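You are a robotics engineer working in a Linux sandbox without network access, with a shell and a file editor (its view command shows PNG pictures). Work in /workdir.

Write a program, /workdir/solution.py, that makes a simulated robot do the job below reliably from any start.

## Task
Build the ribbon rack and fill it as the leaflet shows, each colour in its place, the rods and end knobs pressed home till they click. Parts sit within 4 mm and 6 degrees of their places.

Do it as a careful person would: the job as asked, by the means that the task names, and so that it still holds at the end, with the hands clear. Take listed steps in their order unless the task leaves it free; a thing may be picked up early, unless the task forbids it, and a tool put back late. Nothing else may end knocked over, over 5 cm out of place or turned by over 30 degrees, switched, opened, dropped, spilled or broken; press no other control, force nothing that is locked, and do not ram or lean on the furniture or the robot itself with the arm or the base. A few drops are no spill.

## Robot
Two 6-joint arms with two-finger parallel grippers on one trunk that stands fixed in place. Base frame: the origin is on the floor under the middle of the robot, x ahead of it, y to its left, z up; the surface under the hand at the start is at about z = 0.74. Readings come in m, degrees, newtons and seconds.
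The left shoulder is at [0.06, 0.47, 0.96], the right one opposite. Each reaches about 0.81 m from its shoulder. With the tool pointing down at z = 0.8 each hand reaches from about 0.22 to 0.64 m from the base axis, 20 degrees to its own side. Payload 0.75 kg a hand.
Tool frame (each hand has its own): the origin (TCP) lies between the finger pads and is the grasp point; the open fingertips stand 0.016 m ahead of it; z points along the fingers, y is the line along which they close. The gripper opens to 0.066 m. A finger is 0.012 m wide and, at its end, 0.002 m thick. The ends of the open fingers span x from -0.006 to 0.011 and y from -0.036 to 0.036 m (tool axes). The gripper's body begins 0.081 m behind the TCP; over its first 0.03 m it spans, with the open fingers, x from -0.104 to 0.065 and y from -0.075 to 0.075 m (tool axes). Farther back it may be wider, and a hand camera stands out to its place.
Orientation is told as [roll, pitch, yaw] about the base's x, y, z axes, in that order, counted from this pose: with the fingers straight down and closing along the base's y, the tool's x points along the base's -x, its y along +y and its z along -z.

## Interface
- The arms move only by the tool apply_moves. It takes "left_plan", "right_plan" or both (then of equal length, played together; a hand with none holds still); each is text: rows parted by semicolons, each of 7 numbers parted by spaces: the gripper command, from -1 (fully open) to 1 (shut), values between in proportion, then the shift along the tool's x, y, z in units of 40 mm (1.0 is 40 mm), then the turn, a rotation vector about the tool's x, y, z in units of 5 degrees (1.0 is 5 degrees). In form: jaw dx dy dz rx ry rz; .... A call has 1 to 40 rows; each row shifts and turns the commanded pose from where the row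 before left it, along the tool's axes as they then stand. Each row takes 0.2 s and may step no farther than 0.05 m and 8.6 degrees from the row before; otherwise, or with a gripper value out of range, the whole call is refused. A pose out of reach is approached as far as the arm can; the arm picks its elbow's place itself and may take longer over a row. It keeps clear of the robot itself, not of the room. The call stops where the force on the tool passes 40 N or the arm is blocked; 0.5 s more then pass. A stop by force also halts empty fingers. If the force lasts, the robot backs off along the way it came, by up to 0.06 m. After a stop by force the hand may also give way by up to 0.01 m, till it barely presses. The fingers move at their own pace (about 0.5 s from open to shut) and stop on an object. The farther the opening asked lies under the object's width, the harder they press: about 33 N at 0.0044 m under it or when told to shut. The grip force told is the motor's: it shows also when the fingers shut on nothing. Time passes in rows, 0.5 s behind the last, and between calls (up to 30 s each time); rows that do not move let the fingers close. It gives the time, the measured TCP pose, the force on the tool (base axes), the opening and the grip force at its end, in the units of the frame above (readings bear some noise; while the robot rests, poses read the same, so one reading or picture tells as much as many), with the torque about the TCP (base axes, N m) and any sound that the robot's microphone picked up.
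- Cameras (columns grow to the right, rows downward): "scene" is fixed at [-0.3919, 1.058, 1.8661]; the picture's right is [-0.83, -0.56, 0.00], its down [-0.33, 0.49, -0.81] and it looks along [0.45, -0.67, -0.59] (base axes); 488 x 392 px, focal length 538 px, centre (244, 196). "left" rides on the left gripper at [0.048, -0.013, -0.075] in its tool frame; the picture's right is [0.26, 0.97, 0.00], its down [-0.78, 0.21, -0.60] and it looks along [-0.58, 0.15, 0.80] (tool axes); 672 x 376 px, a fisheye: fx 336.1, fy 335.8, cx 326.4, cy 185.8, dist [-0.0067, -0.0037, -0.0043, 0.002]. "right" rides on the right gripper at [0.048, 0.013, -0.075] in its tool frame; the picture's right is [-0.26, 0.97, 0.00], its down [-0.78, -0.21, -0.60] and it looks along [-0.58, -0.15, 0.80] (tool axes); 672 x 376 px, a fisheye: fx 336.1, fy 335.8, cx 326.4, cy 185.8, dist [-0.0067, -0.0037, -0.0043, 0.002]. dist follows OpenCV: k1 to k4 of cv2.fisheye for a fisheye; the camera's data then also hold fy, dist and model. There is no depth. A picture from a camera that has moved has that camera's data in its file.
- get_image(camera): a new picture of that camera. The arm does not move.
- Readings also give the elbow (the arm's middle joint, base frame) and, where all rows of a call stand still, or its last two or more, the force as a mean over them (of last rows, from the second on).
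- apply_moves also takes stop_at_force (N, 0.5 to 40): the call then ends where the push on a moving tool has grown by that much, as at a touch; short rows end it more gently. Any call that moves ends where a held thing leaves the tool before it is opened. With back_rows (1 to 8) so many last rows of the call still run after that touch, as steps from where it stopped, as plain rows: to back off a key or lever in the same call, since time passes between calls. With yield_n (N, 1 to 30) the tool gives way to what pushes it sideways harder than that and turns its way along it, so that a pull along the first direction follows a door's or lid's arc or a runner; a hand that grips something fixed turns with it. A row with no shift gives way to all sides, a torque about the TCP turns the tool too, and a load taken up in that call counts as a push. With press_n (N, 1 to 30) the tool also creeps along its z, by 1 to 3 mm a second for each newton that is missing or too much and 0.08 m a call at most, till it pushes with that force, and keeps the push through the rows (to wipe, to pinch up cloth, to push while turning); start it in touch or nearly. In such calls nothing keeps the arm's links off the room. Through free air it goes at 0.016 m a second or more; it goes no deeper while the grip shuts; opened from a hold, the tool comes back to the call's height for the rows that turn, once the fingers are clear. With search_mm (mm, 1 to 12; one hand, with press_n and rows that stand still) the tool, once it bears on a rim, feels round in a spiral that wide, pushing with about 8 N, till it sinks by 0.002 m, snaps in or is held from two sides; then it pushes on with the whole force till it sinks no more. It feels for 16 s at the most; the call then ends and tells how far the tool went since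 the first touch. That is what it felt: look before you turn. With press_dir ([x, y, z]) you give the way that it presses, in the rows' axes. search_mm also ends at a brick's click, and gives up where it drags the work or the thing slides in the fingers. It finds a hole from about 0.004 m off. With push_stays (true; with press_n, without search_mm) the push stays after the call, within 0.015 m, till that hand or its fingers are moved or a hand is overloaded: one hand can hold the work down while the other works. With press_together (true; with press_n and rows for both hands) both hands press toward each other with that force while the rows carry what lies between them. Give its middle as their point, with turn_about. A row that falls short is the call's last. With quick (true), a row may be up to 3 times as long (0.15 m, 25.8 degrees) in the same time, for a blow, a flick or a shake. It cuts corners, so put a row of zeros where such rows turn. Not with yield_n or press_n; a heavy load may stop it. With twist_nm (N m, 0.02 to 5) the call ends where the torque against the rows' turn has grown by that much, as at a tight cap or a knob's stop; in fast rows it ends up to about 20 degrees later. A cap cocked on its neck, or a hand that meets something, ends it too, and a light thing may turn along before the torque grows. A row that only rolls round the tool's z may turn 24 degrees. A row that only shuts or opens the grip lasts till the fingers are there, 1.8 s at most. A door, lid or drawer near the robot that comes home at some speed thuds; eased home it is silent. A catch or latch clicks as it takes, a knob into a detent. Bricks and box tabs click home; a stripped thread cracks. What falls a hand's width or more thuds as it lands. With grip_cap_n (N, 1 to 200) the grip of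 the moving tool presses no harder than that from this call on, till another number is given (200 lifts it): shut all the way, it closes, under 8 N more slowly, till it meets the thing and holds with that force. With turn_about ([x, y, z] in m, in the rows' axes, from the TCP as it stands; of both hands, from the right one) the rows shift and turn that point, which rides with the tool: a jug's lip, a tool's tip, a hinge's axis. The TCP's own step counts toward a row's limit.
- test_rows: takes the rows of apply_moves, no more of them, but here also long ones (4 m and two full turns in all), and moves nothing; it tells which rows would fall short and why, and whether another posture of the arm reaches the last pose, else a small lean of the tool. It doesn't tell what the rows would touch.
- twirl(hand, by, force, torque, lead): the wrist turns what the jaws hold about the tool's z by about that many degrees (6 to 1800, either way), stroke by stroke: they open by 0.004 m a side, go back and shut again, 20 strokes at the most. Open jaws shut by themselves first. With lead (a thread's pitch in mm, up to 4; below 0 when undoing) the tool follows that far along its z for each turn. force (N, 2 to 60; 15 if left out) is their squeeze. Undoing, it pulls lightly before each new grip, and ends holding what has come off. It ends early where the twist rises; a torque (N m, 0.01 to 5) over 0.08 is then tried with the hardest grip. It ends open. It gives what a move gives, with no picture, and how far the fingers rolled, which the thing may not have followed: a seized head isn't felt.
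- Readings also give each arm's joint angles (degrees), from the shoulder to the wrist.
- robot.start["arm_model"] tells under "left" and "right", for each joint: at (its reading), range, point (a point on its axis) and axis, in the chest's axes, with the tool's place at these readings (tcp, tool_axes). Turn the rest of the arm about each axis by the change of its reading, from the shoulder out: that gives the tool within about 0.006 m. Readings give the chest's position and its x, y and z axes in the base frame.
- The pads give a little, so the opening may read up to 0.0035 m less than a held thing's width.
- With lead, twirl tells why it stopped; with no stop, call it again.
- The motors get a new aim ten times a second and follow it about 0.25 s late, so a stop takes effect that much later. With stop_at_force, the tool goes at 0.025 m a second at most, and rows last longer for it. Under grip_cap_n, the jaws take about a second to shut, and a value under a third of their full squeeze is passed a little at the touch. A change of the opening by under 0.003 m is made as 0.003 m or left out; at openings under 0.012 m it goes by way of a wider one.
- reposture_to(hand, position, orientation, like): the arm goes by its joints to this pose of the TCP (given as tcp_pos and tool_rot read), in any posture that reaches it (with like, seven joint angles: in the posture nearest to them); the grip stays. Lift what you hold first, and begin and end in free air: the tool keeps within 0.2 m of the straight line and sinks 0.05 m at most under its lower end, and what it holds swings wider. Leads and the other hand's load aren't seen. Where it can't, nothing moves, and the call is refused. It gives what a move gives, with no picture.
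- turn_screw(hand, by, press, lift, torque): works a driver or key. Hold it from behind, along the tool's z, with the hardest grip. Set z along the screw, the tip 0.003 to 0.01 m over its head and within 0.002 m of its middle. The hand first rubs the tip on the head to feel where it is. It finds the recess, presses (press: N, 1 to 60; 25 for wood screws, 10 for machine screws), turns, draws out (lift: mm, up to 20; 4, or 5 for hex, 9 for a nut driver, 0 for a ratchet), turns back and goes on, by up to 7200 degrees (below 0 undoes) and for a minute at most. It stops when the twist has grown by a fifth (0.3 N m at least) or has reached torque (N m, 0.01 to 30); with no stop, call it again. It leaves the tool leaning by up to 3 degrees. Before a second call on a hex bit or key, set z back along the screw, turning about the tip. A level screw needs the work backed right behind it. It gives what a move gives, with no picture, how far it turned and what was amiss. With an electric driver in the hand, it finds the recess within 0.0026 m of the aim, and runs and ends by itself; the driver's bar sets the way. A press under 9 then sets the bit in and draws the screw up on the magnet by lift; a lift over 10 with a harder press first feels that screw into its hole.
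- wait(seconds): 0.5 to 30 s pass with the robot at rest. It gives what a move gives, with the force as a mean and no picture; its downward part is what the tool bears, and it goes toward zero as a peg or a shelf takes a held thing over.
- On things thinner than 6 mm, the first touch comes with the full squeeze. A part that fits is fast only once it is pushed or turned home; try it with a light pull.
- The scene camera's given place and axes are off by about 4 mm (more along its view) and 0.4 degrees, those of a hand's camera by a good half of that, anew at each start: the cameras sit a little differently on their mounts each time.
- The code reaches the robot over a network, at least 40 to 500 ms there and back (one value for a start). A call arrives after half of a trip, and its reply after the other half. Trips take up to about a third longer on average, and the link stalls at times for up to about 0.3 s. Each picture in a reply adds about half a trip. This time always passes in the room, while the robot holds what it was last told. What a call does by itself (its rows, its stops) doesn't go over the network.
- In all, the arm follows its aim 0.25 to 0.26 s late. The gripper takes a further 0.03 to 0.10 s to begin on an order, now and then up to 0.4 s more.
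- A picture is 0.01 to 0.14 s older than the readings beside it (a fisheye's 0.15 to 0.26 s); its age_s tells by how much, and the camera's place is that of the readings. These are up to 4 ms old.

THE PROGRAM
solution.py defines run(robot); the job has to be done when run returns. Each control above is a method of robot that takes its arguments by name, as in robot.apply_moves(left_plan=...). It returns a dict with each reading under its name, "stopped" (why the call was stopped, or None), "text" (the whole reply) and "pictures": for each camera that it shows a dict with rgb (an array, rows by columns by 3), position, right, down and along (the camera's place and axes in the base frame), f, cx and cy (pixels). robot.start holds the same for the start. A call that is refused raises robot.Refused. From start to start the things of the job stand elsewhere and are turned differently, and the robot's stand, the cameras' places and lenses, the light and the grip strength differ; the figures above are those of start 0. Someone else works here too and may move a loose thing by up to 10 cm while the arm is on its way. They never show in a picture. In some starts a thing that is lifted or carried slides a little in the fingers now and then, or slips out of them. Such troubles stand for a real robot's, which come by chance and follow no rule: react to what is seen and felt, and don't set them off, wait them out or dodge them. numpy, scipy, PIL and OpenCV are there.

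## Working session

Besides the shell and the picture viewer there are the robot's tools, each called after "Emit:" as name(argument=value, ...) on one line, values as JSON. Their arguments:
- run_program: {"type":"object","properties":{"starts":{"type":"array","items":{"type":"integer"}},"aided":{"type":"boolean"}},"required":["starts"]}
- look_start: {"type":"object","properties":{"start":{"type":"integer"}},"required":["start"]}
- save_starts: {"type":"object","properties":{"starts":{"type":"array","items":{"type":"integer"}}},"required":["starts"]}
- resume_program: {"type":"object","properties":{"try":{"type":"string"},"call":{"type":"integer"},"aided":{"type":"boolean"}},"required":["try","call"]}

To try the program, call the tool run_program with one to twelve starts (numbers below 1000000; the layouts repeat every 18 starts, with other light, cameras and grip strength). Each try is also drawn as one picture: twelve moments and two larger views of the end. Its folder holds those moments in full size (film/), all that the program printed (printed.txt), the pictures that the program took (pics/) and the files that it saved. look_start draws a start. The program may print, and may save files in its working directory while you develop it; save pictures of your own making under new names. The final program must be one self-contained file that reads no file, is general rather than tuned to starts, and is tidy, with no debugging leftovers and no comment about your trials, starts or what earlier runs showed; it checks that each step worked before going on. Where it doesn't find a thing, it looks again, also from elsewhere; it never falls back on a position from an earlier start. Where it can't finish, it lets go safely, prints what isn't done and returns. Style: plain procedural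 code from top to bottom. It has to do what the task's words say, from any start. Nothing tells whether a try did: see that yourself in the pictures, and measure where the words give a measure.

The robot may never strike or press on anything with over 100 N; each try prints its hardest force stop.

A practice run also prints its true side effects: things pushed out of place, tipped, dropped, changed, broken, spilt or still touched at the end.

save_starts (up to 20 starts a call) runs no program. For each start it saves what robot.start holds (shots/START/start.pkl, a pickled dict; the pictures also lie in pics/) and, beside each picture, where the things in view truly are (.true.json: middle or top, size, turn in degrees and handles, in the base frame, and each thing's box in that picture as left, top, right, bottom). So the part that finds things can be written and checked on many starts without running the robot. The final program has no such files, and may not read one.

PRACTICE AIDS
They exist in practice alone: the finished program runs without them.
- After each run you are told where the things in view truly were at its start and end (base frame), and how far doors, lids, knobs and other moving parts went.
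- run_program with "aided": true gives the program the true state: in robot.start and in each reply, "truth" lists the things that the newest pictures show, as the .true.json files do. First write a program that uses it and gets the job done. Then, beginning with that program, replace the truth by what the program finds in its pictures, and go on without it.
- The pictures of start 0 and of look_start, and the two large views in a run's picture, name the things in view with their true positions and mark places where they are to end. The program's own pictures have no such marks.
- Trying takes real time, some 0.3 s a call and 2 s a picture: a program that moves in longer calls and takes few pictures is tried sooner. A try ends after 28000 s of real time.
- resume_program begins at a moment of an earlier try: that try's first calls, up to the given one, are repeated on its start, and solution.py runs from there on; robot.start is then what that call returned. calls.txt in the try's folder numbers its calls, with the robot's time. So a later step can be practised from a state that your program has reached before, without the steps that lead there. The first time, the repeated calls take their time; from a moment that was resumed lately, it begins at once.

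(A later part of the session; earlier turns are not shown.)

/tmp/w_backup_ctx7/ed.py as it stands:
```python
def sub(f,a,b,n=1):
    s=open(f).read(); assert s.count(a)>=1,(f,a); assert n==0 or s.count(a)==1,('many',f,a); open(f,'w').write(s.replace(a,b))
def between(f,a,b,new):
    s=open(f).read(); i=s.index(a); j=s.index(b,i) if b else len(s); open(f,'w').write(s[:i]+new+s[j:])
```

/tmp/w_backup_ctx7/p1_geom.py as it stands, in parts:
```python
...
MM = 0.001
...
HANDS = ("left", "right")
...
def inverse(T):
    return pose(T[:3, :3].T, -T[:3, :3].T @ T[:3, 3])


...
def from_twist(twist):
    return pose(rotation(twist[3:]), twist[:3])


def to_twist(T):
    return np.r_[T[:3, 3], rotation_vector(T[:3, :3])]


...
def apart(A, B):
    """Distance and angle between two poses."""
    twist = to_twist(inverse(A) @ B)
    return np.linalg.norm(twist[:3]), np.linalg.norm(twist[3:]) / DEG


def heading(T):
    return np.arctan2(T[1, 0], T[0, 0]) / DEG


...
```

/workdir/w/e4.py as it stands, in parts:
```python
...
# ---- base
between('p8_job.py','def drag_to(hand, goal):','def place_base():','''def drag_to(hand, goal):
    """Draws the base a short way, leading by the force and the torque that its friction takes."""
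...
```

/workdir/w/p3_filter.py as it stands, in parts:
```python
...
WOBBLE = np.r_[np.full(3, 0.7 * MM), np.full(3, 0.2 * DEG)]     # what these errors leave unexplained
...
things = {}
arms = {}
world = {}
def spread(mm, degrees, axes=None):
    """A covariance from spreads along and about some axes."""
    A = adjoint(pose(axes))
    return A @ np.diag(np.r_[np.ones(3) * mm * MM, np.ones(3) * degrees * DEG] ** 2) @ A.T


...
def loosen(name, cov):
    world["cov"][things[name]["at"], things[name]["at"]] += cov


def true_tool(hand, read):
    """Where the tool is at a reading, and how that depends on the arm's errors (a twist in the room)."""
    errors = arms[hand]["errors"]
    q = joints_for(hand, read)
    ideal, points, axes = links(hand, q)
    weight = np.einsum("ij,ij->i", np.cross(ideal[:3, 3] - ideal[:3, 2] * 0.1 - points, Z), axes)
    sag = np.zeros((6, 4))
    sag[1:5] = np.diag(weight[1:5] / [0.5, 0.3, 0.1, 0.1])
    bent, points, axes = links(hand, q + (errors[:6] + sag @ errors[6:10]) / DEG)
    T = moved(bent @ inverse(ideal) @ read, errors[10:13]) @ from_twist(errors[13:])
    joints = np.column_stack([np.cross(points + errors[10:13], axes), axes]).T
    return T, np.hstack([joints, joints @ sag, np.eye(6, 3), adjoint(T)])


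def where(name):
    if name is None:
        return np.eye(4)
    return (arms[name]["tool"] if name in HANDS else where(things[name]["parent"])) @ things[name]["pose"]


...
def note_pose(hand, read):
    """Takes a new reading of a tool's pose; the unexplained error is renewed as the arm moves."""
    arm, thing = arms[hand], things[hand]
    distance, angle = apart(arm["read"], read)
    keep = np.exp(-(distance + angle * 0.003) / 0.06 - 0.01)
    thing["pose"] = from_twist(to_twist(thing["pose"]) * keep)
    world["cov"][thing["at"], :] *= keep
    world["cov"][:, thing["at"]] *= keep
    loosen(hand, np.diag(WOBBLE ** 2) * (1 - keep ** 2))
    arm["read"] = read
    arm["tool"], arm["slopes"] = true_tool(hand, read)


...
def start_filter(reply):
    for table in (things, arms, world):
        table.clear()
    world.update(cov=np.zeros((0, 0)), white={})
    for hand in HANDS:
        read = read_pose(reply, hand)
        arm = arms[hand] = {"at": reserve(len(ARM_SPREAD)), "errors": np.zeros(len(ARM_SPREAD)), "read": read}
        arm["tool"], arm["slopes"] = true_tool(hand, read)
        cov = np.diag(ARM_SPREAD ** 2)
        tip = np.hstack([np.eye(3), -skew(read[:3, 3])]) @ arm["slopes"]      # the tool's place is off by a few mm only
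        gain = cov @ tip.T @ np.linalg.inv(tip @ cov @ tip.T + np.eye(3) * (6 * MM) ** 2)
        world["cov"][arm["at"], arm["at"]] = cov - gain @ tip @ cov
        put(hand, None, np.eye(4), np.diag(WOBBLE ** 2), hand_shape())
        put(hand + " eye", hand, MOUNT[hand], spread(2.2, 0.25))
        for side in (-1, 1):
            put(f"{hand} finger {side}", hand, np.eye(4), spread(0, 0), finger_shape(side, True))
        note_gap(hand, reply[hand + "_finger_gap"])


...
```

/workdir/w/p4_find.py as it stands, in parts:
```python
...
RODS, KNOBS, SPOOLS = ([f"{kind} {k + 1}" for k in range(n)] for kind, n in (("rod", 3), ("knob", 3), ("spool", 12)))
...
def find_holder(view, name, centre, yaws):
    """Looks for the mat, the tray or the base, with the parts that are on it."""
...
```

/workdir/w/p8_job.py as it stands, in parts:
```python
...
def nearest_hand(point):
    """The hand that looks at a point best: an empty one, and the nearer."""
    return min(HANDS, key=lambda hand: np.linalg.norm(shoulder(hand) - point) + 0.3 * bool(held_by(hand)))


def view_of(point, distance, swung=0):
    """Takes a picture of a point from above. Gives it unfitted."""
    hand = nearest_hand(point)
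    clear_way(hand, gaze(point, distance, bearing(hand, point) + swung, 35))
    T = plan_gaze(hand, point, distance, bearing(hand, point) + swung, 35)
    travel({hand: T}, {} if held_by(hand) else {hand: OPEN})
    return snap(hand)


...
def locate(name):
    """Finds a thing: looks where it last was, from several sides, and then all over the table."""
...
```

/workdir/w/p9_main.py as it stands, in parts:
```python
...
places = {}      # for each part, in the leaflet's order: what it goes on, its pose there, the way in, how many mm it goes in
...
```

```bash
cd /workdir/w; cat p9_main.py; cat harness.py build.py full.py x11.py x12.py
```

```text
# ---------------------------------------------------------------- picking parts up

places = {}      # for each part, in the leaflet's order: what it goes on, its pose there, the way in, how many mm it goes in


def list_places():
    places.clear()
    places["upright"] = "base", shift(SLOT_X, SLOT_Y, 0.5), -Z, TENON
    for rod, (x, z) in zip(RODS, ROD_HOLES):
        places[rod] = "upright", shift(x, -UPRIGHT_HALF, z), Y, PEG
    for rod, end, colours in zip(RODS, ROD_ENDS, LEAFLET):
        for k, colour in enumerate(colours):
            name = next(name for name in SPOOLS if things[name]["shape"]["colour"] == colour and name not in places)
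            face = COLLAR + 2 + SPOOL_WIDTH * k
            places[name] = rod, shift(0, -face - SPOOL_WIDTH / 2, 0), Y, end - face
    for rod, end, knob in zip(RODS, ROD_ENDS, KNOBS):
        places[knob] = rod, shift(0, -end, 0), Y, KNOB_HALF
    places["bar"] = "base", shift(BAR_X, BAR_Y, BAR_SHOULDER), -Z, BAR_FOOT - BAR_SHOULDER


def place_of(name, out=0, aside=(0, 0, 0)):
    """A part's place in the room, some mm out along its way in."""
    parent, seat, way, _ = places[name]
    return where(parent) @ seat @ shift(*(aside - way * out))


def short_by(name):
    """How many mm a part still has to go in."""
    return -(inverse(place_of(name)) @ where(name))[:3, 3] @ places[name][2] / MM


def aim_at(hand, name, out, aside=(0, 0, 0)):
    return place_of(name, out, aside) @ on(name, hand)


def check_hold(hand, name, also=()):
    """Looks how a part lies in the fingers."""
    unsettle(name, 1.5, 1.5)
    view = look(hand, [name, *also])
    if not seen(view, name, 0.6, 8):
        raise Trouble(f"the {name} does not lie in the fingers as it did")
    return view


def let_go(hand, back=50):
    arms[hand]["weight"] = 0
    grip(hand, min(OPEN, arms[hand]["gap"] + RELEASE + MM), 2)
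    move(hand, where(hand) @ shift(0, 0, -back), 15)


def close_in(hand, name, way, counted):
    """From before a grasp: looks, moves in, shuts the fingers and lets the part ride on the hand."""
    G, planned = way["grasp"], where(name)
    for back in (24, 0):
        unsettle(root(name), 1.5, 0.5)
        view = look(hand, [name])
        distance, angle = apart(planned, where(name))
        if not seen(view, name, 0.6, 8) or distance > 0.015 or angle > 15:
            raise Trouble(f"the {name} is not where it was")
        move(hand, where(name) @ G @ shift(0, 0, -back), 20 if back else 10)
    grip(hand, 0, 4)
    if abs(arms[hand]["gap"] - way["width"] + MM) > 3 * MM:
        grip(hand, way["opening"])
        move(hand, where(hand) @ shift(0, 0, -50), 15)
        raise Trouble(f"the {name} is not between the fingers")
    unsettle(root(name), 1.5, 0.5)
    off = to_twist(on(hand, name) @ G) * [1, 0, 1, 0, 1, 0]
    A = adjoint(counted)
    put(name, hand, from_twist(off) @ inverse(counted), A @ spread([1, 0.15, 1], [0.4, 1.5, 0.4]) @ A.T)
    arms[hand]["weight"] = 2.5 * (name == "upright")


def fetch(name, hands):
    """Gets a part into one of these hands, held so that it can be put in its place. Gives that hand."""
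    for hand, way, counted, meet in plan_carry(name, place_of(name), hands):
        other, before = OTHER[hand], way["grasp"] @ shift(0, 0, -65)
        log("step", hand, name, "merit", round(way["merit"], 2), "G", tw(way["grasp"]).round(), "q", joints_for(hand, (where(name) if meet is None else meet) @ way["grasp"]).round())
        if things[name]["parent"] == hand:
            put(name, hand, inverse(counted), adjoint(counted) @ spread(1, 1) @ adjoint(counted).T)
            continue
        if meet is None:
            clear_way(hand, where(name) @ way["grasp"])
            travel({hand: where(name) @ before}, {hand: way["opening"]})
            close_in(hand, name, way, counted)
            move(hand, raised(hand, where(hand), where(hand)[2, 3] + 0.04), 12)
        else:
            travel({hand: meet @ before}, {hand: way["opening"]})
            travel({other: meet @ on(name, other)})
            check_hold(other, name)
            close_in(hand, name, way, counted)
            let_go(other)
    return hand if hand in hands else fetch(name, hands)


# ---------------------------------------------------------------- putting parts in

NUDGES = [(0, 0), (0, 0), (0, 0), (1.2, 0), (-1.2, 0), (0, 1.5), (0, -1.5), (2, 1), (-2, 1)]
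PRESSED = RODS + KNOBS


def look_at_rack(hand, also=()):
    view = look(hand, ["base", *also])
    if agreement(view["marks"], "base")[1] < 0.65:
        raise Trouble("the rack is not where it was")
    return view


def post_watcher(hand, name):
    """Brings the other hand to where it sees a held part's place from the side."""
    parent, seat, _, depth = places[name]
    other, tools = OTHER[hand], [aim_at(hand, name, out) for out in (0, depth + 35, depth + 70)]
    spot, distance, azimuth = place_of(name)[:3, 3], 0.2, 0
    if parent == "base":
        spot, distance, azimuth = apply(where("base"), seat[:3, 3] * [1, 1, 0]), 0.25, 75 * SIDE[other]
    T = plan_gaze(other, spot, distance, heading(where("base")) + azimuth, 55, tools)
    clear_way(other, T)
    travel({other: T}, {other: OPEN})
    unsettle("base", 1.5, 0.5)
    look_at_rack(other)


def watch(hand, name):
    """Looks at a held part and at the rack; both hands do, unless it is a spool."""
    unsettle("base", 1, 0.3)
    if name != "upright":
        loosen("upright", spread([0.3, 0.3, 0.1], [0.5, 0.1, 0.2]))
    if places[name][0] in RODS:
        loosen(places[name][0], spread(0, [0.4, 0, 0.4]))
    if name not in SPOOLS:
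        unsettle(name, 1, 1)
        look_at_rack(OTHER[hand], [name])
    if agreement(check_hold(hand, name, ["base"])["marks"], "base")[1] < 0.65:
        raise Trouble("the rack is not where it was")


def line_up(hand, name, out, aside):
    for _ in range(4):
        move(hand, aim_at(hand, name, out, aside), 10)
        watch(hand, name)
        distance, angle = apart(where(hand), aim_at(hand, name, out, aside))
        if distance < 3.5 * MM and angle < 2.5:
            return
    raise Trouble(f"the {name} does not line up with its place")


def enter(hand, name):
    """Brings a held part past the rim at which it could catch. Rods and knobs come in a little high,
    as the arm slides downward when they touch."""
    _, _, way, depth = places[name]
    rim = depth - TIP * (name in SPOOLS)
    for u, v in NUDGES:
        aside = u * X + (v + (name in PRESSED)) * np.cross(X, way)
        line_up(hand, name, depth + 7, aside)
        log("   lined up", name, tw(inverse(place_of(name, depth + 7, aside)) @ where(name)).round(1), "hold", tw(on(hand, name)).round(1))
        for deep, enough in ((8, 4),) if name in SPOOLS else ((4.5, 1.2), (8.5, 4.5)):
            move(hand, aim_at(hand, name, rim - deep, aside * (deep < 8.5)), 3, free=False)
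            watch(hand, name)
            log("   entered", name, deep, round(rim - short_by(name), 1), tw(inverse(place_of(name)) @ where(name)).round(1))
            if short_by(name) > rim - enough:
                break
        else:
            return
        back_out(hand, name)
    raise Trouble(f"the {name} catches at its place")


def back_out(hand, name):
    way = place_of(name)[:3, :3] @ places[name][2]
    move(hand, moved(where(hand), -way * (places[name][3] + 14 - short_by(name)) * MM), 5, free=False)


def brace_at(off):
    return where("upright") @ shift(0, off, 0) @ world["brace"]


def steady(name, G):
    """Sets the left hand's shut fingertips behind the upright, in line with a part that the right hand will
    press with its tool at G."""
    parent, seat = places[name][:2]
    world["brace"] = plan_brace((seat if parent == "upright" else places[parent][1])[:3, 3], place_of(name) @ G)
    log("   brace", tw(world["brace"]).round())
    travel({"left": brace_at(30)}, {"left": 0})
    for off in (7, 1):
        unsettle("base", 1.5, 0.5)
        look_at_rack("left")
        move("left", brace_at(off), 10, free=off > 1)


def press(name, G, most):
    """Presses a rod or a knob home against the left hand, harder and harder, till it clicks."""
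    axis = where("upright")[:3, 1]
    try:
        for force in range(4, most + 1, 4):
            if world["clicked"]:
                break
            push_with("left", -axis * (force + 4), apply(where("left"), [0.004, 0, 0.0157]))
            push_with("right", axis * force, place_of(name)[:3, 3])
            drive({"left": [brace_at(0)], "right": [place_of(name) @ G]}, free=False)
            log("   push", force, "short", tw(inverse(place_of(name)) @ where("right") @ inverse(G)).round(1))
    except Trouble as trouble:
        print(f"{name}: {trouble}")
    for hand in HANDS:
        push_with(hand)
    drive({"left": [brace_at(2)], "right": [where("right")]}, free=False)
    things[name]["fast"] = world["clicked"]


def shove(name):
    """Presses a knob that sits on its rod home with the right hand's shut fingertips."""
    ways = [style((0, -KNOB_HALF - 6, 0), 90, lean, 11, 0, 0, play=0) for lean in (35, 45, 55)]
    G = max(grasp_options("right", name, place_of(name, -5), ways), key=lambda way: way["merit"])["grasp"]
    world["clicked"] = False
    steady(name, G)
    travel({"right": place_of(name, 25) @ G}, {"right": 0})
    for out in (9, 3):
        unsettle("base", 1.5, 0.5)
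        look_at_rack("right")
        move("right", place_of(name, out) @ G, 8, free=out > 3)
    press(name, G, 32)
    move("right", place_of(name, 25) @ G, 10, free=False)


def insert(name):
    """Takes a part to its place, puts it in and lets go."""
    parent, seat, _, depth = places[name]
    hand = fetch(name, HANDS if parent == "base" else ["right"])
    mark("held " + name)
    if name in SPOOLS:
        clear_way(hand, aim_at(hand, name, 0))
    else:
        post_watcher(hand, name)
    travel({hand: aim_at(hand, name, depth + 35)})
    watch(hand, name)
    world["clicked"] = False
    try:
        enter(hand, name)
        if name in PRESSED:
            steady(name, on(name, hand))
            press(name, on(name, hand), 32 if name in RODS else 12)
            if name in RODS and not things[name]["fast"]:
                raise Trouble(f"the {name} has not clicked")
        else:
            move(hand, aim_at(hand, name, -2.5 * (parent == "base")), 8 if name in SPOOLS else 4, free=False)
            log("   seated", name, tw(inverse(place_of(name)) @ where(name)).round(1))
            if short_by(name) > 3:
                raise Trouble(f"the {name} stops short of its place")
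    except Trouble:
        if held_by(hand) and short_by(name) < depth + 5:
            back_out(hand, name)
        raise
    if name in SPOOLS:
        put(name, parent, seat @ shift(0, 0, -1.8), spread([0.3, 1, 0.2], [1, 0, 1]))
    else:
        put(name, parent, seat, spread([0.3, 1, 0.3], 1) if name in PRESSED else spread(1, 1))
    let_go(hand)
    unsettle("base", 1.5, 0.5)
    view = look_at_rack(hand)
    log("   placed", name, "%d/%.2f" % support(view["marks"].get(name, NO_MARKS)), tw(inverse(place_of(name)) @ where(name)).round(1), "base", tw(where("base")).round(1))
    if not seen(view, name, 0.6, 8) or not in_place(name):
        raise Trouble(f"the {name} is not seen in its place")


def in_place(name):
    """Whether a part lies in its place, as far as is known."""
    T = inverse(place_of(name)) @ where(name)
    tilt = np.arccos(min(1, abs(T[1, 1]))) / DEG
    return not lost(name) and root(name) == "base" and np.linalg.norm(T[:3, 3]) < 4.5 * MM and tilt < 6


def done(name):
    return in_place(name) and (name not in PRESSED or things[name].get("fast"))


def install(name):
    for attempt in range(6):
        try:
            if attempt:
                for hand in HANDS:
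                    make_room(hand)
                locate("base")
                if things[name]["parent"] not in HANDS:
                    locate(name)
            if not in_place(name):
                insert(name)
            if name in KNOBS and not things[name].get("fast"):
                shove(name)
            if not done(name):
                raise Trouble(f"the {name} has not clicked")
            mark("done " + name)
            return
        except Trouble as trouble:
            print(f"{name}: {trouble}")
            log("TROUBLE", name, trouble)
    raise Trouble(f"the {name} would not go in")


# ---------------------------------------------------------------- the job

def put_down(hand):
    """Sets what a hand holds on a free spot of the table."""
    around, points = obstacles(hand), hand_points(hand, arms[hand]["gap"], True)
    poses = [tool_pose(world["middle"] + [x, y, 0], bearing(hand, world["middle"] + [x, y, 0]), 15)
             for x in np.arange(-0.14, 0.2, 0.04) for y in np.arange(-0.5, 0.51, 0.04)]
    poses = [moved(T, Z * (TABLE + 2 * MM - apply(T, points)[:, 2].min())) for T in poses]
    T = max(poses, key=lambda T: min(clearance(apply(T, points), around, 0.05, 0), ease(hand, T) / 200))
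    clear_way(hand, T)
    travel({hand: moved(T, Z * 0.03)})
    move(hand, T, 6, free=False)
    hand_over(held_by(hand), None)
    let_go(hand)


def inspect():
    """Looks at the rack from both sides. Gives the parts that are not in their places."""
    counts = {name: np.zeros(2) for name in places}
    for hand, azimuth in (("right", 50), ("left", -40)):
        make_room(OTHER[hand])
        travel({hand: plan_gaze(hand, apply(where("base"), [0, 0.02, 0.05]), 0.3, azimuth, 45)}, {hand: OPEN})
        unsettle("base", 1.5, 0.5)
        for name, marks in look_at_rack(hand)["marks"].items():
            points, share = support(marks)
            counts[name] = counts.get(name, 0) + np.array([points, points * share])
    log("   inspect", {name: counts[name].round() for name in places})
    return [name for name in places if not done(name) or counts[name][1] < 0.4 * counts[name][0] - 4]


def build():
    survey()
    list_places()
    mark("surveyed")
    place_base()
    mark("based")
    for name in places:
        install(name)


def run(robot):
    start_arms(robot)
    add_parts()
    job()


def job():
    try:
        build()
        wrong = inspect()
    except (Trouble, world["robot"].Refused) as trouble:
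        print(f"Given up: {trouble}.")
        log("GIVEN UP", trouble)
        wrong = [name for name in places if not done(name)] or ["the rack"]
    for hand in HANDS:
        try:
            if held_by(hand):
                put_down(hand)
            make_room(hand)
        except Trouble as trouble:
            print(f"{hand} hand: {trouble}")
    print("Not done: " + ", ".join(wrong) if wrong else "The rack is built and filled.")


# ---------------------------------------------------------------- dev harness
import pickle, time, traceback, base64, zlib
np.set_printoptions(precision=2, suppress=True, linewidth=200)
LOG, TXT = [], open('log.txt', 'w')
def log(*a): print(*a, file=TXT, flush=True)
def tw(T): return to_twist(T) * np.r_[[1e3] * 3, [1 / DEG] * 3]
def wtw(A, B):
    "B relative to A, in room axes"
    return np.r_[(B[:3, 3] - A[:3, 3]) * 1e3, rotation_vector(B[:3, :3] @ A[:3, :3].T) / DEG]
def sup(view): return ' '.join(f"{n.replace('finger','f').replace('spool ','s').replace(' ','').replace('left','').replace('right','')}:{c:.0f}/{s:.2f}" for n,m in view['marks'].items() for c,s in [support(m)] if 'finger' not in n or s<0.85)
def dump():
    return pickle.dumps(({n: {k: v for k, v in t.items() if k != 'shape'} | {'colour': t['shape'] and t['shape']['colour']} for n, t in things.items()}, arms, {k: v for k, v in world.items() if k not in ('robot', 'reply')}))
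def undump(b):
    T, A, W = pickle.loads(b)
    new = np.concatenate([np.r_[things[n]['at']] for n in T] + [np.r_[arms[h]['at']] for h in A]); old = np.concatenate([np.r_[t.pop('at')] for t in list(T.values()) + list(A.values())])
    C = np.zeros_like(world['cov']); C[np.ix_(new, new)] = W['cov'][np.ix_(old, old)]; W['cov'] = C
    for n, t in T.items():
        c = t.pop('colour'); things[n].update(t)
        if c: things[n]['shape']['colour'] = c
    for h in A: arms[h].update(A[h])
    world.update(W)
class Rec:
    def __init__(s, robot): s.robot = robot; s.start = robot.start; s.Refused = robot.Refused; s.n = CALL0; s.p = 0
    def __getattr__(s, name):
        def f(**kw):
            r = getattr(s.robot, name)(**kw); s.n += 1
            if name == 'get_image':
                p = dict(r['pictures'][kw['camera']]); cv2.imwrite(f'v{s.n:04d}.png', p.pop('rgb')[:, :, ::-1])
                LOG.append(dict(n=s.n, name=name, hand=kw['camera'], picture=p, truth=r.get('truth')))
            else:
                LOG.append(dict(n=s.n, name=name, kw=kw, reply={k: v for k, v in r.items() if k != 'pictures'}, aim={h: arms[h]['aim'] for h in HANDS}, ways={h: arms[h]['ways'] for h in HANDS}))
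                snd = [l for l in r['text'].split('\n') if 'sound' in l.lower() or 'hear' in l.lower()]
                if snd or r['stopped']: log('  #%d' % s.n, 'STOP' if r['stopped'] else '', r['stopped'] or '', *snd)
            return r
        return f
CALL0 = 0
_make_view, _follow, _drive, _try_poses = make_view, follow, drive, try_poses
def make_view(hand, picture):
    v = _make_view(hand, picture); v['log'] = LOG[-1]; v['log']['state'] = zlib.compress(dump(), 1) if KEEP else None; return v
KEEP = True
def follow(view, names):
    _follow(view, names); view['log']['marks'] = view['marks']; view['log']['names'] = list(names); log('  #%d' % view['log']['n'], view['hand'][0], 'see', sup(view))
def try_poses(view, name, candidates, cov):
    r = _try_poses(view, name, candidates, cov); view['log']['marks'] = view['marks']; log('  #%d' % view['log']['n'], view['hand'][0], 'see try', name, len(candidates), tw(where(name)).round(), sup(view)); return r
def drive(paths, *a, **k):
    _drive(paths, *a, **k); r = world['reply']
    for h, p in paths.items():
        log('  #%d' % world['robot'].n, h[0], 't%.0f' % r['clock'], 'n%d' % len(p), 'at', (where(h)[:3, 3] * 1e3).round(0), 'err', wtw(p[-1], where(h)).round(1) if p else '', 'F', r[h + '_wrist_force'], 'gap %.1f' % (r[h + '_finger_gap'] * 1e3), 'g', r[h + '_grip_force'])
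def mark(tag):
    n = world['robot'].n; log('==', tag, 'call', n); open(f'state{n}.pkl', 'wb').write(dump())
def run(robot):
    t = time.time(); robot = Rec(robot)
    try:
        start_arms(robot); add_parts()
        if STATE: undump(zlib.decompress(base64.b64decode(STATE))); take_reply(robot.start)
        main()
    except Exception:
        log(traceback.format_exc()); print(traceback.format_exc()[-600:])
    finally:
        mark('end'); pickle.dump(LOG, open('log.pkl', 'wb')); print('calls', robot.n, 'real %.0f' % (time.time() - t))
"""build.py EXP [RUN CALL]: dev build of solution.py"""
import sys,glob,base64,zlib
s=''.join(open(f).read() for f in sorted(glob.glob('/workdir/w/p[1-9]_*.py')))+open('/workdir/w/harness.py').read()
st='None'
if len(sys.argv)>2:
    run=glob.glob(f'/workdir/runs/{sys.argv[2]}*')[0]
    st=repr(base64.b64encode(zlib.compress(open(f'{run}/state{sys.argv[3]}.pkl','rb').read())))+f'\nCALL0 = {sys.argv[3]}'
s+=f'STATE = {st}\n'+open(f'/workdir/w/{sys.argv[1]}.py').read()
compile(s,'s','exec'); open('/workdir/solution.py','w').write(s)
def main():
    job()
def main():
    list_places()
    for name in list(places):
        if not in_place(name): install(name)
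        else: things[name]["fast"] = True
    for hand in HANDS: make_room(hand)
def main():
    survey(); list_places(); mark("surveyed")
    log("found", {n: tw(where(n)).round() for n in ("base", "bar", "mat", "tray")}, [things[n]["shape"]["colour"] for n in SPOOLS])
    place_base(); mark("based")
    log("base", tw(where("base")).round(), rack_ease(where("base")))
    print("base", tw(where("base")).round(), "bar", tw(where("bar")).round())
```

```bash
cd /workdir; ls runs | sed 's/_start.*//' | uniq -c | tail -12; grep -l "slipped" runs/*/log.txt | while read f; do echo $f $(grep -h "slipped" $f | head -3); done; cat w/ed.py; cat w/t21.py | head -30
```

```text
      1 014
      1 015
      1 016
      1 017
      1 018
      1 019
      4 020
      4 022
      6 023
      4 024
      1 025
     12 026
runs/023_start3/log.txt TROUBLE upright the upright has slipped from the fingers
def sub(f,a,b,n=1):
    s=open(f).read(); assert s.count(a)>=1,(f,a); assert n==0 or s.count(a)==1,('many',f,a); open(f,'w').write(s.replace(a,b))
def between(f,a,b,new):
    s=open(f).read(); i=s.index(a); j=s.index(b,i) if b else len(s); open(f,'w').write(s[:i]+new+s[j:])
from off import *
rn=sys.argv[1]; run,L=runlog(rn)
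def gap():
    # where the filter puts the two tools for the same nominal spot, and how sure it is of their relation
    T={h:tool_pose([0.4,-0.03,0.9],30*SIDE[h],20) for h in HANDS}
    A=np.zeros((3,len(world['cov']))); d=0
    for h,s in (('left',1),('right',-1)):
        P,sl=true_tool(h,T[h]); p=np.array([0.42,-0.03,0.78]); q=apply(P@inverse(T[h]),p)
        A[:,arms[h]['at']]=s*np.hstack([np.eye(3),-skew(q)])@sl; d=d+s*q
    return (d*1e3).round(1),(np.sqrt(np.diag(A@world['cov']@A.T))*1e3).round(1)
for n in [n for n,e in L.items() if e['name']=='get_image'][:int(sys.argv[2])]:
    v=load(rn,n); print(n,v['hand'][0],*gap())
```

```bash
cd /workdir; ls runs/023_start3 | head -20; grep -n -B14 -A6 "slipped" runs/023_start3/log.txt | cut -c1-200 | head -50; for f in runs/02[0-6]*/log.txt; do echo $f $(grep -c TROUBLE $f) $(grep TROUBLE $f | sed 's/TROUBLE//' | sort | uniq -c | tr '\n' ';' | cut -c1-250); done
```

```text
calls.txt
film
film.png
log.pkl
log.txt
pics
printed.txt
solution.py
state157.pkl
state19.pkl
state63.pkl
state70.pkl
v0002.png
v0003.png
v0005.png
v0006.png
v0008.png
v0009.png
v0011.png
v0013.png
78-  #63 l see tray:58/1.00 base:326/0.85 s1:16/0.94 s5:10/1.00 s9:9/1.00
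79-== based call 63
80-step left upright merit 0.86 G [ 14.   0.  89.   0. 165.   0.] q [ 21.  16. 111.  -8.  39.  25.]
81-  #64 l t112 n20 at [450. 335. 920.] err [-0.9  0.9  0.1 -0.2 -0.   0.4] F [0.8, -0.5, 3.0] gap 45.0 g 0.2
82-  #65 l see mat:41/0.98 base:5/1.00 up:128/1.00 rod1:43/0.95 rod2:73/0.97
83-  #66 l t114 n3 at [459. 334. 880.] err [-0.4  0.1 -0.3 -0.   0.1  0.1] F [0.6, -0.3, 2.5] gap 45.0 g 0.0
84-  #67 l see mat:44/0.98 up:143/1.00 rod1:21/0.98 rod2:78/0.95 rod3:12/0.92
85-  #68 l t115 n3 at [466. 333. 856.] err [ 0.4 -0.8 -0.5 -0.1 -0.1 -0.1] F [-1.8, -0.2, 2.1] gap 45.0 g 0.1
86-  #69 l t117 n0 at [466. 333. 856.] err  F [-3.0, 1.1, 2.6] gap 17.5 g 32.8
87-  #70 l t119 n4 at [465. 332. 894.] err [-1.2 -0.5 -2.1 -0.4  0.4 -0.5] F [0.3, -0.6, -7.7] gap 17.7 g 33.5
88-== held upright call 70
89-  #71 r t121 n7 at [ 324. -167.  931.] err [-0.1 -0.9 -0.   0.  -0.2 -0. ] F [1.1, -0.2, 3.5] gap 66.0 g 0.0
90-  #72 r see mat:21/0.86 tray:16/1.00 base:156/0.92 bar:12/0.92 up:95/0.99 rod1:25/0.96 rod2:24/0.83 rod3:22/0.91 knob1:10/1.00 knob2:12/1.00 knob3:18/1.00
91-  #73 STOP stopped in row 5 (left hand): the held thing left the tool; the commanded pose is now the measured one
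92:TROUBLE upright the upright has slipped from the fingers
93-  #74 l t126 n7 at [ 299.  360. 1036.] err [-0.9  0.4  5.8 -1.2 -1.1 -0.1] F [4.7, -2.1, 0.6] gap 0.0 g 25.4
94-  #75 r t129 n7 at [ 300. -361. 1034.] err [ 0.3 -0.8  4.4  0.9 -0.9  0.2] F [0.1, 0.6, -3.7] gap 66.0 g 0.1
95-  #76 r t131 n6 at [ 287. -165. 1011.] err [-0.2  0.  -0.6  0.1  0.2 -0.3] F [-2.5, -4.3, -1.8] gap 66.0 g 0.1
96-  #77 r see mat:27/0.44 tray:46/0.93 base:165/0.98 rod1:25/0.36 rod2:25/0.32 rod3:25/0.12 knob2:12/0.67 knob3:14/0.93 s5:38/0.95 s6:29/0.97 s7:14/0.50 s9:29/0.93 s10:29/0.93 s11:28/0.96 s12:8/0.88
97-  #78 r t134 n4 at [264. -89. 973.] err [ 1.   0.3  2.3  0.2  0.  -0.1] F [-2.3, -4.9, -1.1] gap 66.0 g 0.0
98-  #79 r see mat:12/0.33 tray:61/0.97 base:169/0.99 rod1:18/0.22 s1:43/0.98 s2:31/0.90 s3:13/0.92 s5:36/0.94 s6:31/0.84 s7:25/0.80 s8:12/0.83 s9:5/1.00 s10:21/0.95 s11:24/0.92 s12:22/0.86
runs/020_start16/log.txt 0
runs/020_start17/log.txt 0
runs/020_start2/log.txt 0
runs/020_start3/log.txt 0
runs/022_start16/log.txt 0
runs/022_start17/log.txt 0
runs/022_start2/log.txt 0
runs/022_start3/log.txt 0
runs/023_start0/log.txt 6 3 knob 1 the knob 1 does not lie in the fingers as it did; 2 knob 1 the knob 1 has not clicked; 1 knob 1 the knob 1 is not where it was;
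runs/023_start1/log.txt 0
runs/023_start12/log.txt 9 6 bar the rack is not where it was; 2 knob 3 the knob 3 is not between the fingers; 1 spool 6 the spool 6 does not line up with its place;
runs/023_start2/log.txt 6 1 rod 3 the rod 3 catches at its place; 5 rod 3 the rod 3 has not clicked;
runs/023_start3/log.txt 6 1 upright the upright has slipped from the fingers; 5 upright there is no way to carry the upright;
runs/023_start5/log.txt 2 1 bar the bar is not where it was; 1 rod 2 the rod 2 has not clicked;
runs/024_start1/log.txt 0
runs/024_start16/log.txt 0
runs/024_start17/log.txt 0
runs/024_start2/log.txt 0
runs/025_start0/log.txt 0
runs/026_start216/log.txt 0
runs/026_start217/log.txt 7 6 bar there is no way to carry the bar; 1 spool 6 the spool 6 stops short of its place;
runs/026_start218/log.txt 6 1 upright the rack is not where it was; 2 upright the upright does not lie in the fingers as it did; 3 upright there is no way to carry the upright;
runs/026_start219/log.txt 7 1 bar a move was stopped: stopped in row 6 (left hand): the force on the tool passed its limit at 40 N (the readings are from after the stop); the commanded pose is now the measured one; 1 bar a move was stopped: stopped in row 7 (left h
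runs/026_start220/log.txt 6 6 bar there is no way to carry the bar;
runs/026_start221/log.txt 0
runs/026_start222/log.txt 2 1 bar a move was stopped: stopped in row 7 (left hand): the force on the tool passed its limit at 40 N (the readings are from after the stop); the commanded pose is now the measured one; 1 bar the bar does not line up with its place;
runs/026_start224/log.txt 1 1 bar the bar is not where it was;
runs/026_start229/log.txt 6 6 bar there is no way to carry the bar;
runs/026_start230/log.txt 1 1 bar the bar is not where it was;
runs/026_start232/log.txt 9 6 bar there is no way to carry the bar; 2 knob 3 the knob 3 catches at its place; 1 knob 3 the knob 3 is not where it was;
runs/026_start233/log.txt 6 6 spool 6 the spool 6 does not line up with its place;
```

View /workdir/runs/023_start3/film.png

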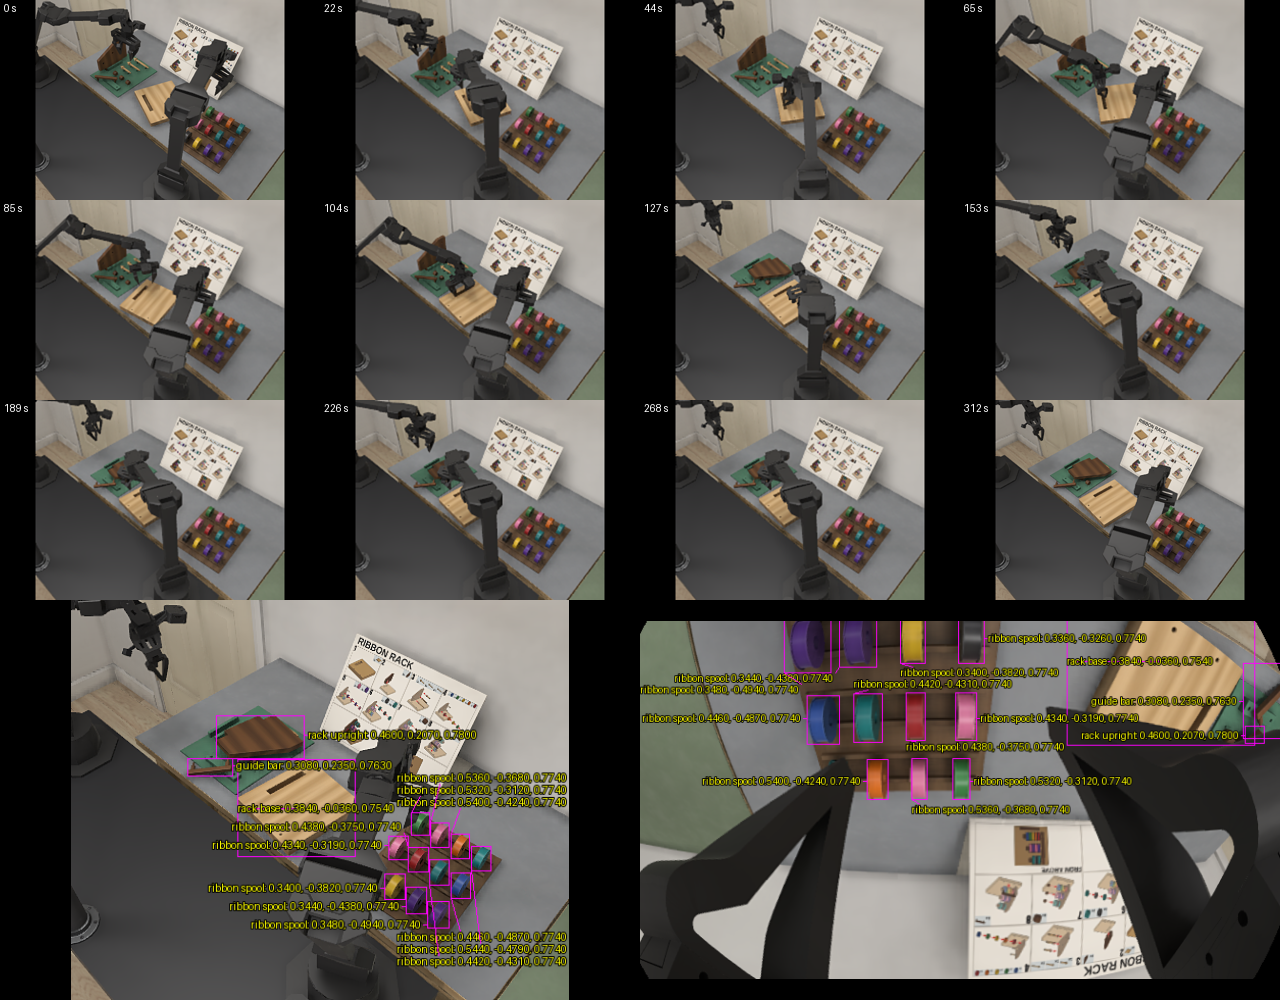

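```bash
cd /workdir; tail -c 1500 runs/023_start3/printed.txt; grep -n "TROUBLE" runs/026_start233/log.txt | head -3; grep -B22 -m1 "TROUBLE" runs/026_start233/log.txt | cut -c1-220
```

```text
base: the base has not followed the hand
base: the base has not followed the hand
upright: the upright has slipped from the fingers
upright: there is no way to carry the upright
upright: there is no way to carry the upright
upright: there is no way to carry the upright
upright: there is no way to carry the upright
upright: there is no way to carry the upright
Given up: the upright would not go in.
Not done: upright, rod 1, rod 2, rod 3, spool 6, spool 11, spool 2, spool 9, spool 8, spool 3, spool 5, spool 4, spool 10, spool 7, spool 1, spool 12, knob 1, knob 2, knob 3, bar
calls 157 real 317
292:TROUBLE spool 6 the spool 6 does not line up with its place
311:TROUBLE spool 6 the spool 6 does not line up with its place
330:TROUBLE spool 6 the spool 6 does not line up with its place
   placed rod 3 60/0.87 [ 0.1  0.7  0.2 -1.2  0.   0.2] base [ 299.7 -135.5  768.1   -0.    -0.   -22.4]
== done rod 3 call 200
step right spool 6 merit 0.87 G [   0.    0.    6. -115.  115.   22.] q [ -15.   24.  120.   31.   45. -126.]
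  #201 r t305 n10 at [ 406. -511.  843.] err [ 0.1  0.8  1.8 -0.  -0.3  0. ] F [4.8, -0.7, -1.4] gap 65.5 g 0.1
  #202 r see mat:10/1.00 tray:46/1.00 base:32/0.62 up:69/0.96 rod1:10/0.80 rod2:26/0.92 rod3:19/0.83 s1:4/0.75 s2:75/0.92 s5:54/0.93 s6:106/0.84 s7:26/1.00 s9:10/0.80 s10:60/0.92 s11:67/0.94
  #203 r t307 n3 at [ 406. -495.  802.] err [-0.5  0.9 -0.5  0.2  0.2 -0.1] F [1.6, -0.3, 2.3] gap 65.5 g 0.1
  #204 r see mat:9/0.89 tray:34/0.94 base:31/0.42 up:50/1.00 rod1:8/0.88 rod2:26/0.88 s2:81/0.86 s5:60/0.90 s6:128/0.73 s7:29/1.00 s10:69/0.96 s11:48/0.98
  #205 r t310 n3 at [ 407. -486.  780.] err [-0.7  0.7 -0.7  0.3  0.2  0.2] F [0.9, -1.0, 1.5] gap 65.5 g 0.0
  #206 r t311 n0 at [ 407. -486.  779.] err  F [-0.8, -0.3, 6.8] gap 54.2 g 30.1
  #207 r t313 n4 at [ 406. -486.  817.] err [-0.8  0.1 -1.8 -0.1  0.3 -0. ] F [-0.9, 0.6, -4.2] gap 54.2 g 30.1
== held spool 6 call 207
  #208 l t318 n17 at [ 299.  359. 1029.] err [-0.7 -0.6 -0.6 -0.4 -0.1  0. ] F [4.3, -2.0, 1.2] gap 0.0 g 23.5
  #209 r t322 n14 at [ 211. -192.  854.] err [-0.3  0.6 40.4  0.6 -0.6 -0.1] F [1.4, 0.8, 2.9] gap 54.2 g 30.6
  #210 r see mat:9/1.00 base:68/0.69 bar:26/0.88 up:58/1.00 rod2:30/0.93 s6:102/0.87
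  #211 r t323 n6 at [ 215. -181.  842.] err [ -8.3 -13.5  30.2   1.   -0.3   0.2] F [-1.9, -4.6, 1.4] gap 54.2 g 30.1
  #212 r see mat:9/1.00 base:70/0.93 bar:27/0.91 up:50/0.96 rod2:25/0.84 s6:102/0.85
  #213 r t325 n4 at [ 215. -180.  843.] err [ -8.5 -12.   31.4   0.8  -0.1   0.1] F [-0.9, -3.0, 1.0] gap 54.2 g 30.6
  #214 r see mat:9/1.00 base:71/1.00 bar:28/0.86 up:50/0.98 rod2:24/0.78 s6:102/0.92
  #215 r t326 n4 at [ 216. -180.  843.] err [ -8.5 -11.9  31.8   0.9  -0.1  -0.1] F [-0.9, -4.6, 1.0] gap 54.2 g 29.8
  #216 r see mat:9/1.00 base:70/0.97 bar:28/0.86 up:49/0.97 rod2:25/0.76 s6:102/0.90
  #217 r t327 n4 at [ 216. -179.  844.] err [ -8.3 -11.3  32.2   0.9  -0.1  -0.1] F [-0.3, -2.9, 1.4] gap 54.2 g 30.5
  #218 r see mat:9/1.00 base:71/1.00 bar:28/0.86 up:50/0.97 rod2:23/0.77 s6:102/0.89
TROUBLE spool 6 the spool 6 does not line up with its place
```

```bash
cd /workdir; grep -l "left the tool" runs/*/* 2>/dev/null | grep -v pkl | head -20; ls runs | tr '\n' ' '; echo; for f in runs/02[3-6]*/log.txt; do echo $f $(grep -m1 "lined up upright" $f | sed 's/.*hold//') "|" $(grep -m1 "step .* upright" $f | sed 's/.*G//; s/q.*//'); done
```

```text
runs/023_start3/log.txt
002_start1 003_start0 004_start7 005_start13 005_start17 005_start2 005_start4 005_start6 005_start7 006_start7 007_start7 008_start7 009_start7 010_start4 010_start7 011_start7 012_start7 013_start7 014_start7 015_start7 016_start7 017_start7 018_start7 019_start7 020_start16 020_start17 020_start2 020_start3 022_start16 022_start17 022_start2 022_start3 023_start0 023_start1 023_start12 023_start2 023_start3 023_start5 024_start1 024_start16 024_start17 024_start2 025_start0 026_start216 026_start217 026_start218 026_start219 026_start220 026_start221 026_start222 026_start224 026_start229 026_start230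 026_start232 026_start233 
runs/023_start0/log.txt | [ 13. 0. 89. 0. 155. 0.]
runs/023_start1/log.txt |
runs/023_start12/log.txt | [ 14. 0. 89. 0. 165. 0.]
runs/023_start2/log.txt | [ 14. 0. 89. 0. 165. 0.]
runs/023_start3/log.txt | [ 14. 0. 89. 0. 165. 0.]
runs/023_start5/log.txt | [ 14. 0. 89. 0. 165. 0.]
runs/024_start1/log.txt |
runs/024_start16/log.txt |
runs/024_start17/log.txt |
runs/024_start2/log.txt |
runs/025_start0/log.txt |
runs/026_start216/log.txt [ 35.4 -0.5 81.8 -0.1 -165.1 -0.6] | [ 14. 0. 89. 0. 165. 0.]
runs/026_start217/log.txt [ 35.1 -0.1 82.1 -0.1 -165.3 -0.1] | [ 14. 0. 89. 0. 165. 0.]
runs/026_start218/log.txt [ 21. 0. 78.2 0.3 -162.9 -0.3] | [ 14. 0. 89. 0. 165. 0.]
runs/026_start219/log.txt [ 39. -0.9 82.6 0. -164.6 -0.9] | [ 14. 0. 89. 0. 165. 0.]
runs/026_start220/log.txt [ 49.3 -0.2 74.1 -0.1 -155. -0.1] | [ 13. 0. 89. 0. 155. 0.]
runs/026_start221/log.txt [ 36.6 0.4 81.4 0.1 -165.1 0.3] | [ 14. 0. 89. 0. 165. 0.]
runs/026_start222/log.txt [ 35.1 -0.7 82.1 0.1 -165.1 -0.7] | [ 14. 0. 89. 0. 165. 0.]
runs/026_start224/log.txt [ 36.6 -0.8 81.8 0.3 -165.2 -0.9] | [ 14. 0. 89. 0. 165. 0.]
runs/026_start229/log.txt [ 38.1 0.1 82.4 -0.1 -164.8 0.1] | [ 14. 0. 89. 0. 165. 0.]
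runs/026_start230/log.txt [ 13.7 -0.6 87.1 0.3 -179.7 -0.7] | [ 14. 0. 88. 0. 180. 0.]
runs/026_start232/log.txt [ 52.5 0.1 81.9 0. -155.8 0.1] | [ 13. 0. 89. 0. 155. 0.]
runs/026_start233/log.txt [ 49.5 -0.4 74.8 0. -154.8 -0.4] | [ 13. 0. 89. 0. 155. 0.]
```

```bash
cd /workdir/w; cat > e1.py <<'EOF'
from ed import *
sub('p3_filter.py','''def true_tool(hand, read):''','''def relax(name, home, keep, cov):
    """Lets a thing's pose fall back toward a home, about which it varies by cov; keep is the share that stays."""
    thing = things[name]
    thing["pose"] = home @ from_twist(to_twist(inverse(home) @ thing["pose"]) * keep)
    world["cov"][thing["at"], :] *= keep
    world["cov"][:, thing["at"]] *= keep
    loosen(name, cov * (1 - keep ** 2))


def true_tool(hand, read):''')
between('p3_filter.py','''    arm, thing = arms[hand], things[hand]
    distance, angle = apart(arm["read"], read)''','''    arm["read"] = read
''','''    arm = arms[hand]
    distance, angle = apart(arm["read"], read)
    relax(hand, np.eye(4), np.exp(-(distance + angle * 0.003) / 0.06 - 0.01), np.diag(WOBBLE ** 2))
''')
sub('p9_main.py','''        loosen("upright", spread([0.3, 0.3, 0.1], [0.5, 0.1, 0.2]))
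    if places[name][0] in RODS:
        loosen(places[name][0], spread(0, [0.4, 0, 0.4]))
''','''        relax("upright", places["upright"][1], 0.75, spread([0.3, 0.3, 0.2], [0.8, 0.1, 0.25]))
    parent = places[name][0]
    if parent in RODS:
        relax(parent, places[parent][1], 0.75, spread([0.15, 0.3, 0.15], [0.6, 0, 0.6]))
''')
sub('p8_job.py','''def view_of(point, distance, swung=0):
    """Takes a picture of a point from above. Gives it unfitted."""
    hand = nearest_hand(point)
''','''def view_of(point, distance, swung=0, hand=None):
    """Takes a picture of a point from above. Gives it unfitted."""
    hand = hand or nearest_hand(point)
''')
sub('p8_job.py','''    locate("base")
    locate("bar")

''','''    locate("base")
    compare_arms()
    locate("bar")


def compare_arms():
    """Lets both hands find the base, which tells how the arms stand to each other."""
    for hand in HANDS:
        at = arms[hand]["at"]
        world["cov"][at, at][10:13, 10:13] += np.eye(3) * (5 * MM) ** 2
    for hand in sorted(HANDS, key=lambda hand: hand != nearest_hand(where("base")[:3, 3])):
        for swung in (0, 25, -25):
            spot = where("base")[:3, 3]
            if find_holder(view_of(spot, 0.33, swung, hand), "base", spot, heading(where("base")) + np.arange(-10, 11, 5)):
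                break

''')
sub('p9_main.py','''                locate("base")
                if things''','''                locate("base")
                if attempt > 1:
                    compare_arms()
                if things''')
EOF
python3 e1.py; python3 build.py full; cat off.py
```

```text
import sys,pickle,time,os; os.environ['OPENBLAS_NUM_THREADS']='1'; sys.path.insert(0,'/workdir/w')
from mont import mont
import glob
exec(compile(''.join(open(f).read() for f in sorted(glob.glob('/workdir/w/p[1-9]_*.py'))),'core','exec'))
np.set_printoptions(precision=2,suppress=True,linewidth=170)
def overlay(view,sc=2,text=''):
    im=cv2.resize(np.clip(view['image'][:,:,::-1],0,255).astype(np.uint8),None,fx=sc,fy=sc,interpolation=cv2.INTER_CUBIC)
    for m in view['marks'].values():
        for u0,u1,k,g in m:
            cv2.circle(im,(int((u0+.5)*sc*8-4),int((u1+.5)*sc*8-4)),9,((0,255,0) if k!=1 else (255,255,0)) if g else ((0,0,255) if k!=1 else (255,0,255)),-1,cv2.LINE_AA,3)
    im=cv2.rotate(im,cv2.ROTATE_180); cv2.putText(im,text,(5,18),0,0.6,(0,255,255),1); return im
def sup(view): return ' '.join(f"{n.replace('finger','f').replace('spool ','s').replace(' ','')}:{c:.0f}/{s:.2f}" for n,m in view['marks'].items() for c,s in [support(m)])
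class Geo:
    """collects edge residuals and solves for offsets of faces"""
    def __init__(s): s.rows=[]; s.cols={}
    def add(s,v,width=6):
        names=[n for n in v['marks'] if seen(v,n)]
        if not names: return
        e=visible_edges(v,names); eye=v['hand']+' eye'
        off,sc=edge_candidates(v,e,names,np.full(len(e['kind']),float(width)))
        sl=edge_slopes(v,e,[on(eye,n) for n in names])[1][:,:3]*MM
        for i in range(len(sc)):
            n=names[e['thing'][i]]
            if 'finger' in n or sc[i,0]<0.3 or sc[i,1]>0.7*sc[i,0]: continue
            E=things[n]['shape']['edges']; p=e['local'][i]; d=np.linalg.norm(E[:,:3]-p,axis=1); k=d.argmin(); p=p/MM; kind=n.split()[0]; row={}
            def radial():
                if kind=='bar': c=np.array([0,np.sign(p[1])*50,p[2]])
                elif kind=='upright': c=min([np.array([x,p[1],z]) for x,z in ROD_HOLES],key=lambda c:np.linalg.norm(c-p))
                elif kind=='base': c=np.array([BAR_X,BAR_Y+np.sign(p[1]-BAR_Y)*BAR_LEGS,0])
                else: c=np.array([0,p[1],0])
                return c,unit(p-c),np.linalg.norm(p-c)
            if d[k]<1e-7: faces=[E[k,6:9],E[k,9:12]]
            else: faces=[None]
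            for j,f in enumerate(faces):
                c,u,r=radial()
                if f is None or (j==1 and abs(abs(f@u)-1)<1e-4 and r<30 and (kind in('rod','knob','spool') or r<6)):
                    row[kind,'r',round(r,1)]=sl[i]@u
                    if kind in('upright','base'):
                        for a in ((0,2) if kind=='upright' else (0,1)): row[kind,'hole%.0f,%.0f'%(c[0],c[1]),'xyz'[a]]=sl[i][a]
                else:
                    g=f*np.sign(f[abs(f).argmax()]); row[kind,str(g.round(1)+0),round(g@p,1)]=sl[i]@g
            s.rows.append((row,off[i,0]))
    def solve(s,only=None):
        keys=sorted({k for r,_ in s.rows for k in r},key=str); ix={k:i for i,k in enumerate(keys)}
        A=np.zeros((len(s.rows),len(keys))); b=np.array([o for _,o in s.rows])
        for i,(r,_) in enumerate(s.rows):
            for k,x in r.items(): A[i,ix[k]]=x
        x=np.zeros(len(keys))
        for c in (5,3,2,1,.6,.6):
            w=1/(1+((b-A@x)/c)**2)**2; H=A.T@(A*w[:,None])+np.eye(len(keys))*0.3; x=np.linalg.solve(H,A.T@(w*b))
        sd=np.sqrt(np.diag(np.linalg.inv(H))); last=None
        for k,d,e in zip(keys,x,sd):
            if e<0.6 and (not only or k[0] in only):
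                if k[0]!=last: print('\n'+k[0],end=': '); last=k[0]
                print(k[1],k[2],'%+.2f'%d,end=' | ')
        print()
import zlib,types
def undump(b):
    T, A, W = pickle.loads(b)
    new = np.concatenate([np.r_[things[n]['at']] for n in T] + [np.r_[arms[h]['at']] for h in A]); old = np.concatenate([np.r_[t.pop('at')] for t in list(T.values()) + list(A.values())])
    C = np.zeros_like(world['cov']); C[np.ix_(new, new)] = W['cov'][np.ix_(old, old)]; W['cov'] = C
    for n, t in T.items():
        c = t.pop('colour'); things[n].update(t)
        if c and things[n]['shape']: things[n]['shape']['colour'] = c
    for h in A: arms[h].update(A[h])
    world.update(W)
def log(*a): print(*a)
def mark(t): pass
def state(rn,n):
    run=glob.glob(f'/workdir/runs/{rn}*')[0]
    start_filter(pickle.load(open('/workdir/shots/7/start.pkl','rb'))); add_parts(); undump(open(f'{run}/state{n}.pkl','rb').read()); list_places()
_logs={}
def runlog(rn):
    run=glob.glob(f'/workdir/runs/{rn}*')[0]
    if run not in _logs: _logs[run]={e['n']:e for e in pickle.load(open(run+'/log.pkl','rb'))}
    return run,_logs[run]
def load(rn,n):
    "the filter as it was at picture n of a run, and the view"
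    run,L=runlog(rn); e=L[n]
    start_filter(pickle.load(open('/workdir/shots/7/start.pkl','rb'))); add_parts(); undump(zlib.decompress(e['state']))
    p=dict(e['picture']); p['rgb']=cv2.imread(f'{run}/v{n:04d}.png')[:,:,::-1]
    return make_view(e['hand'],p)
def tw(T): return to_twist(T) * np.r_[[1e3] * 3, [1 / DEG] * 3]
```

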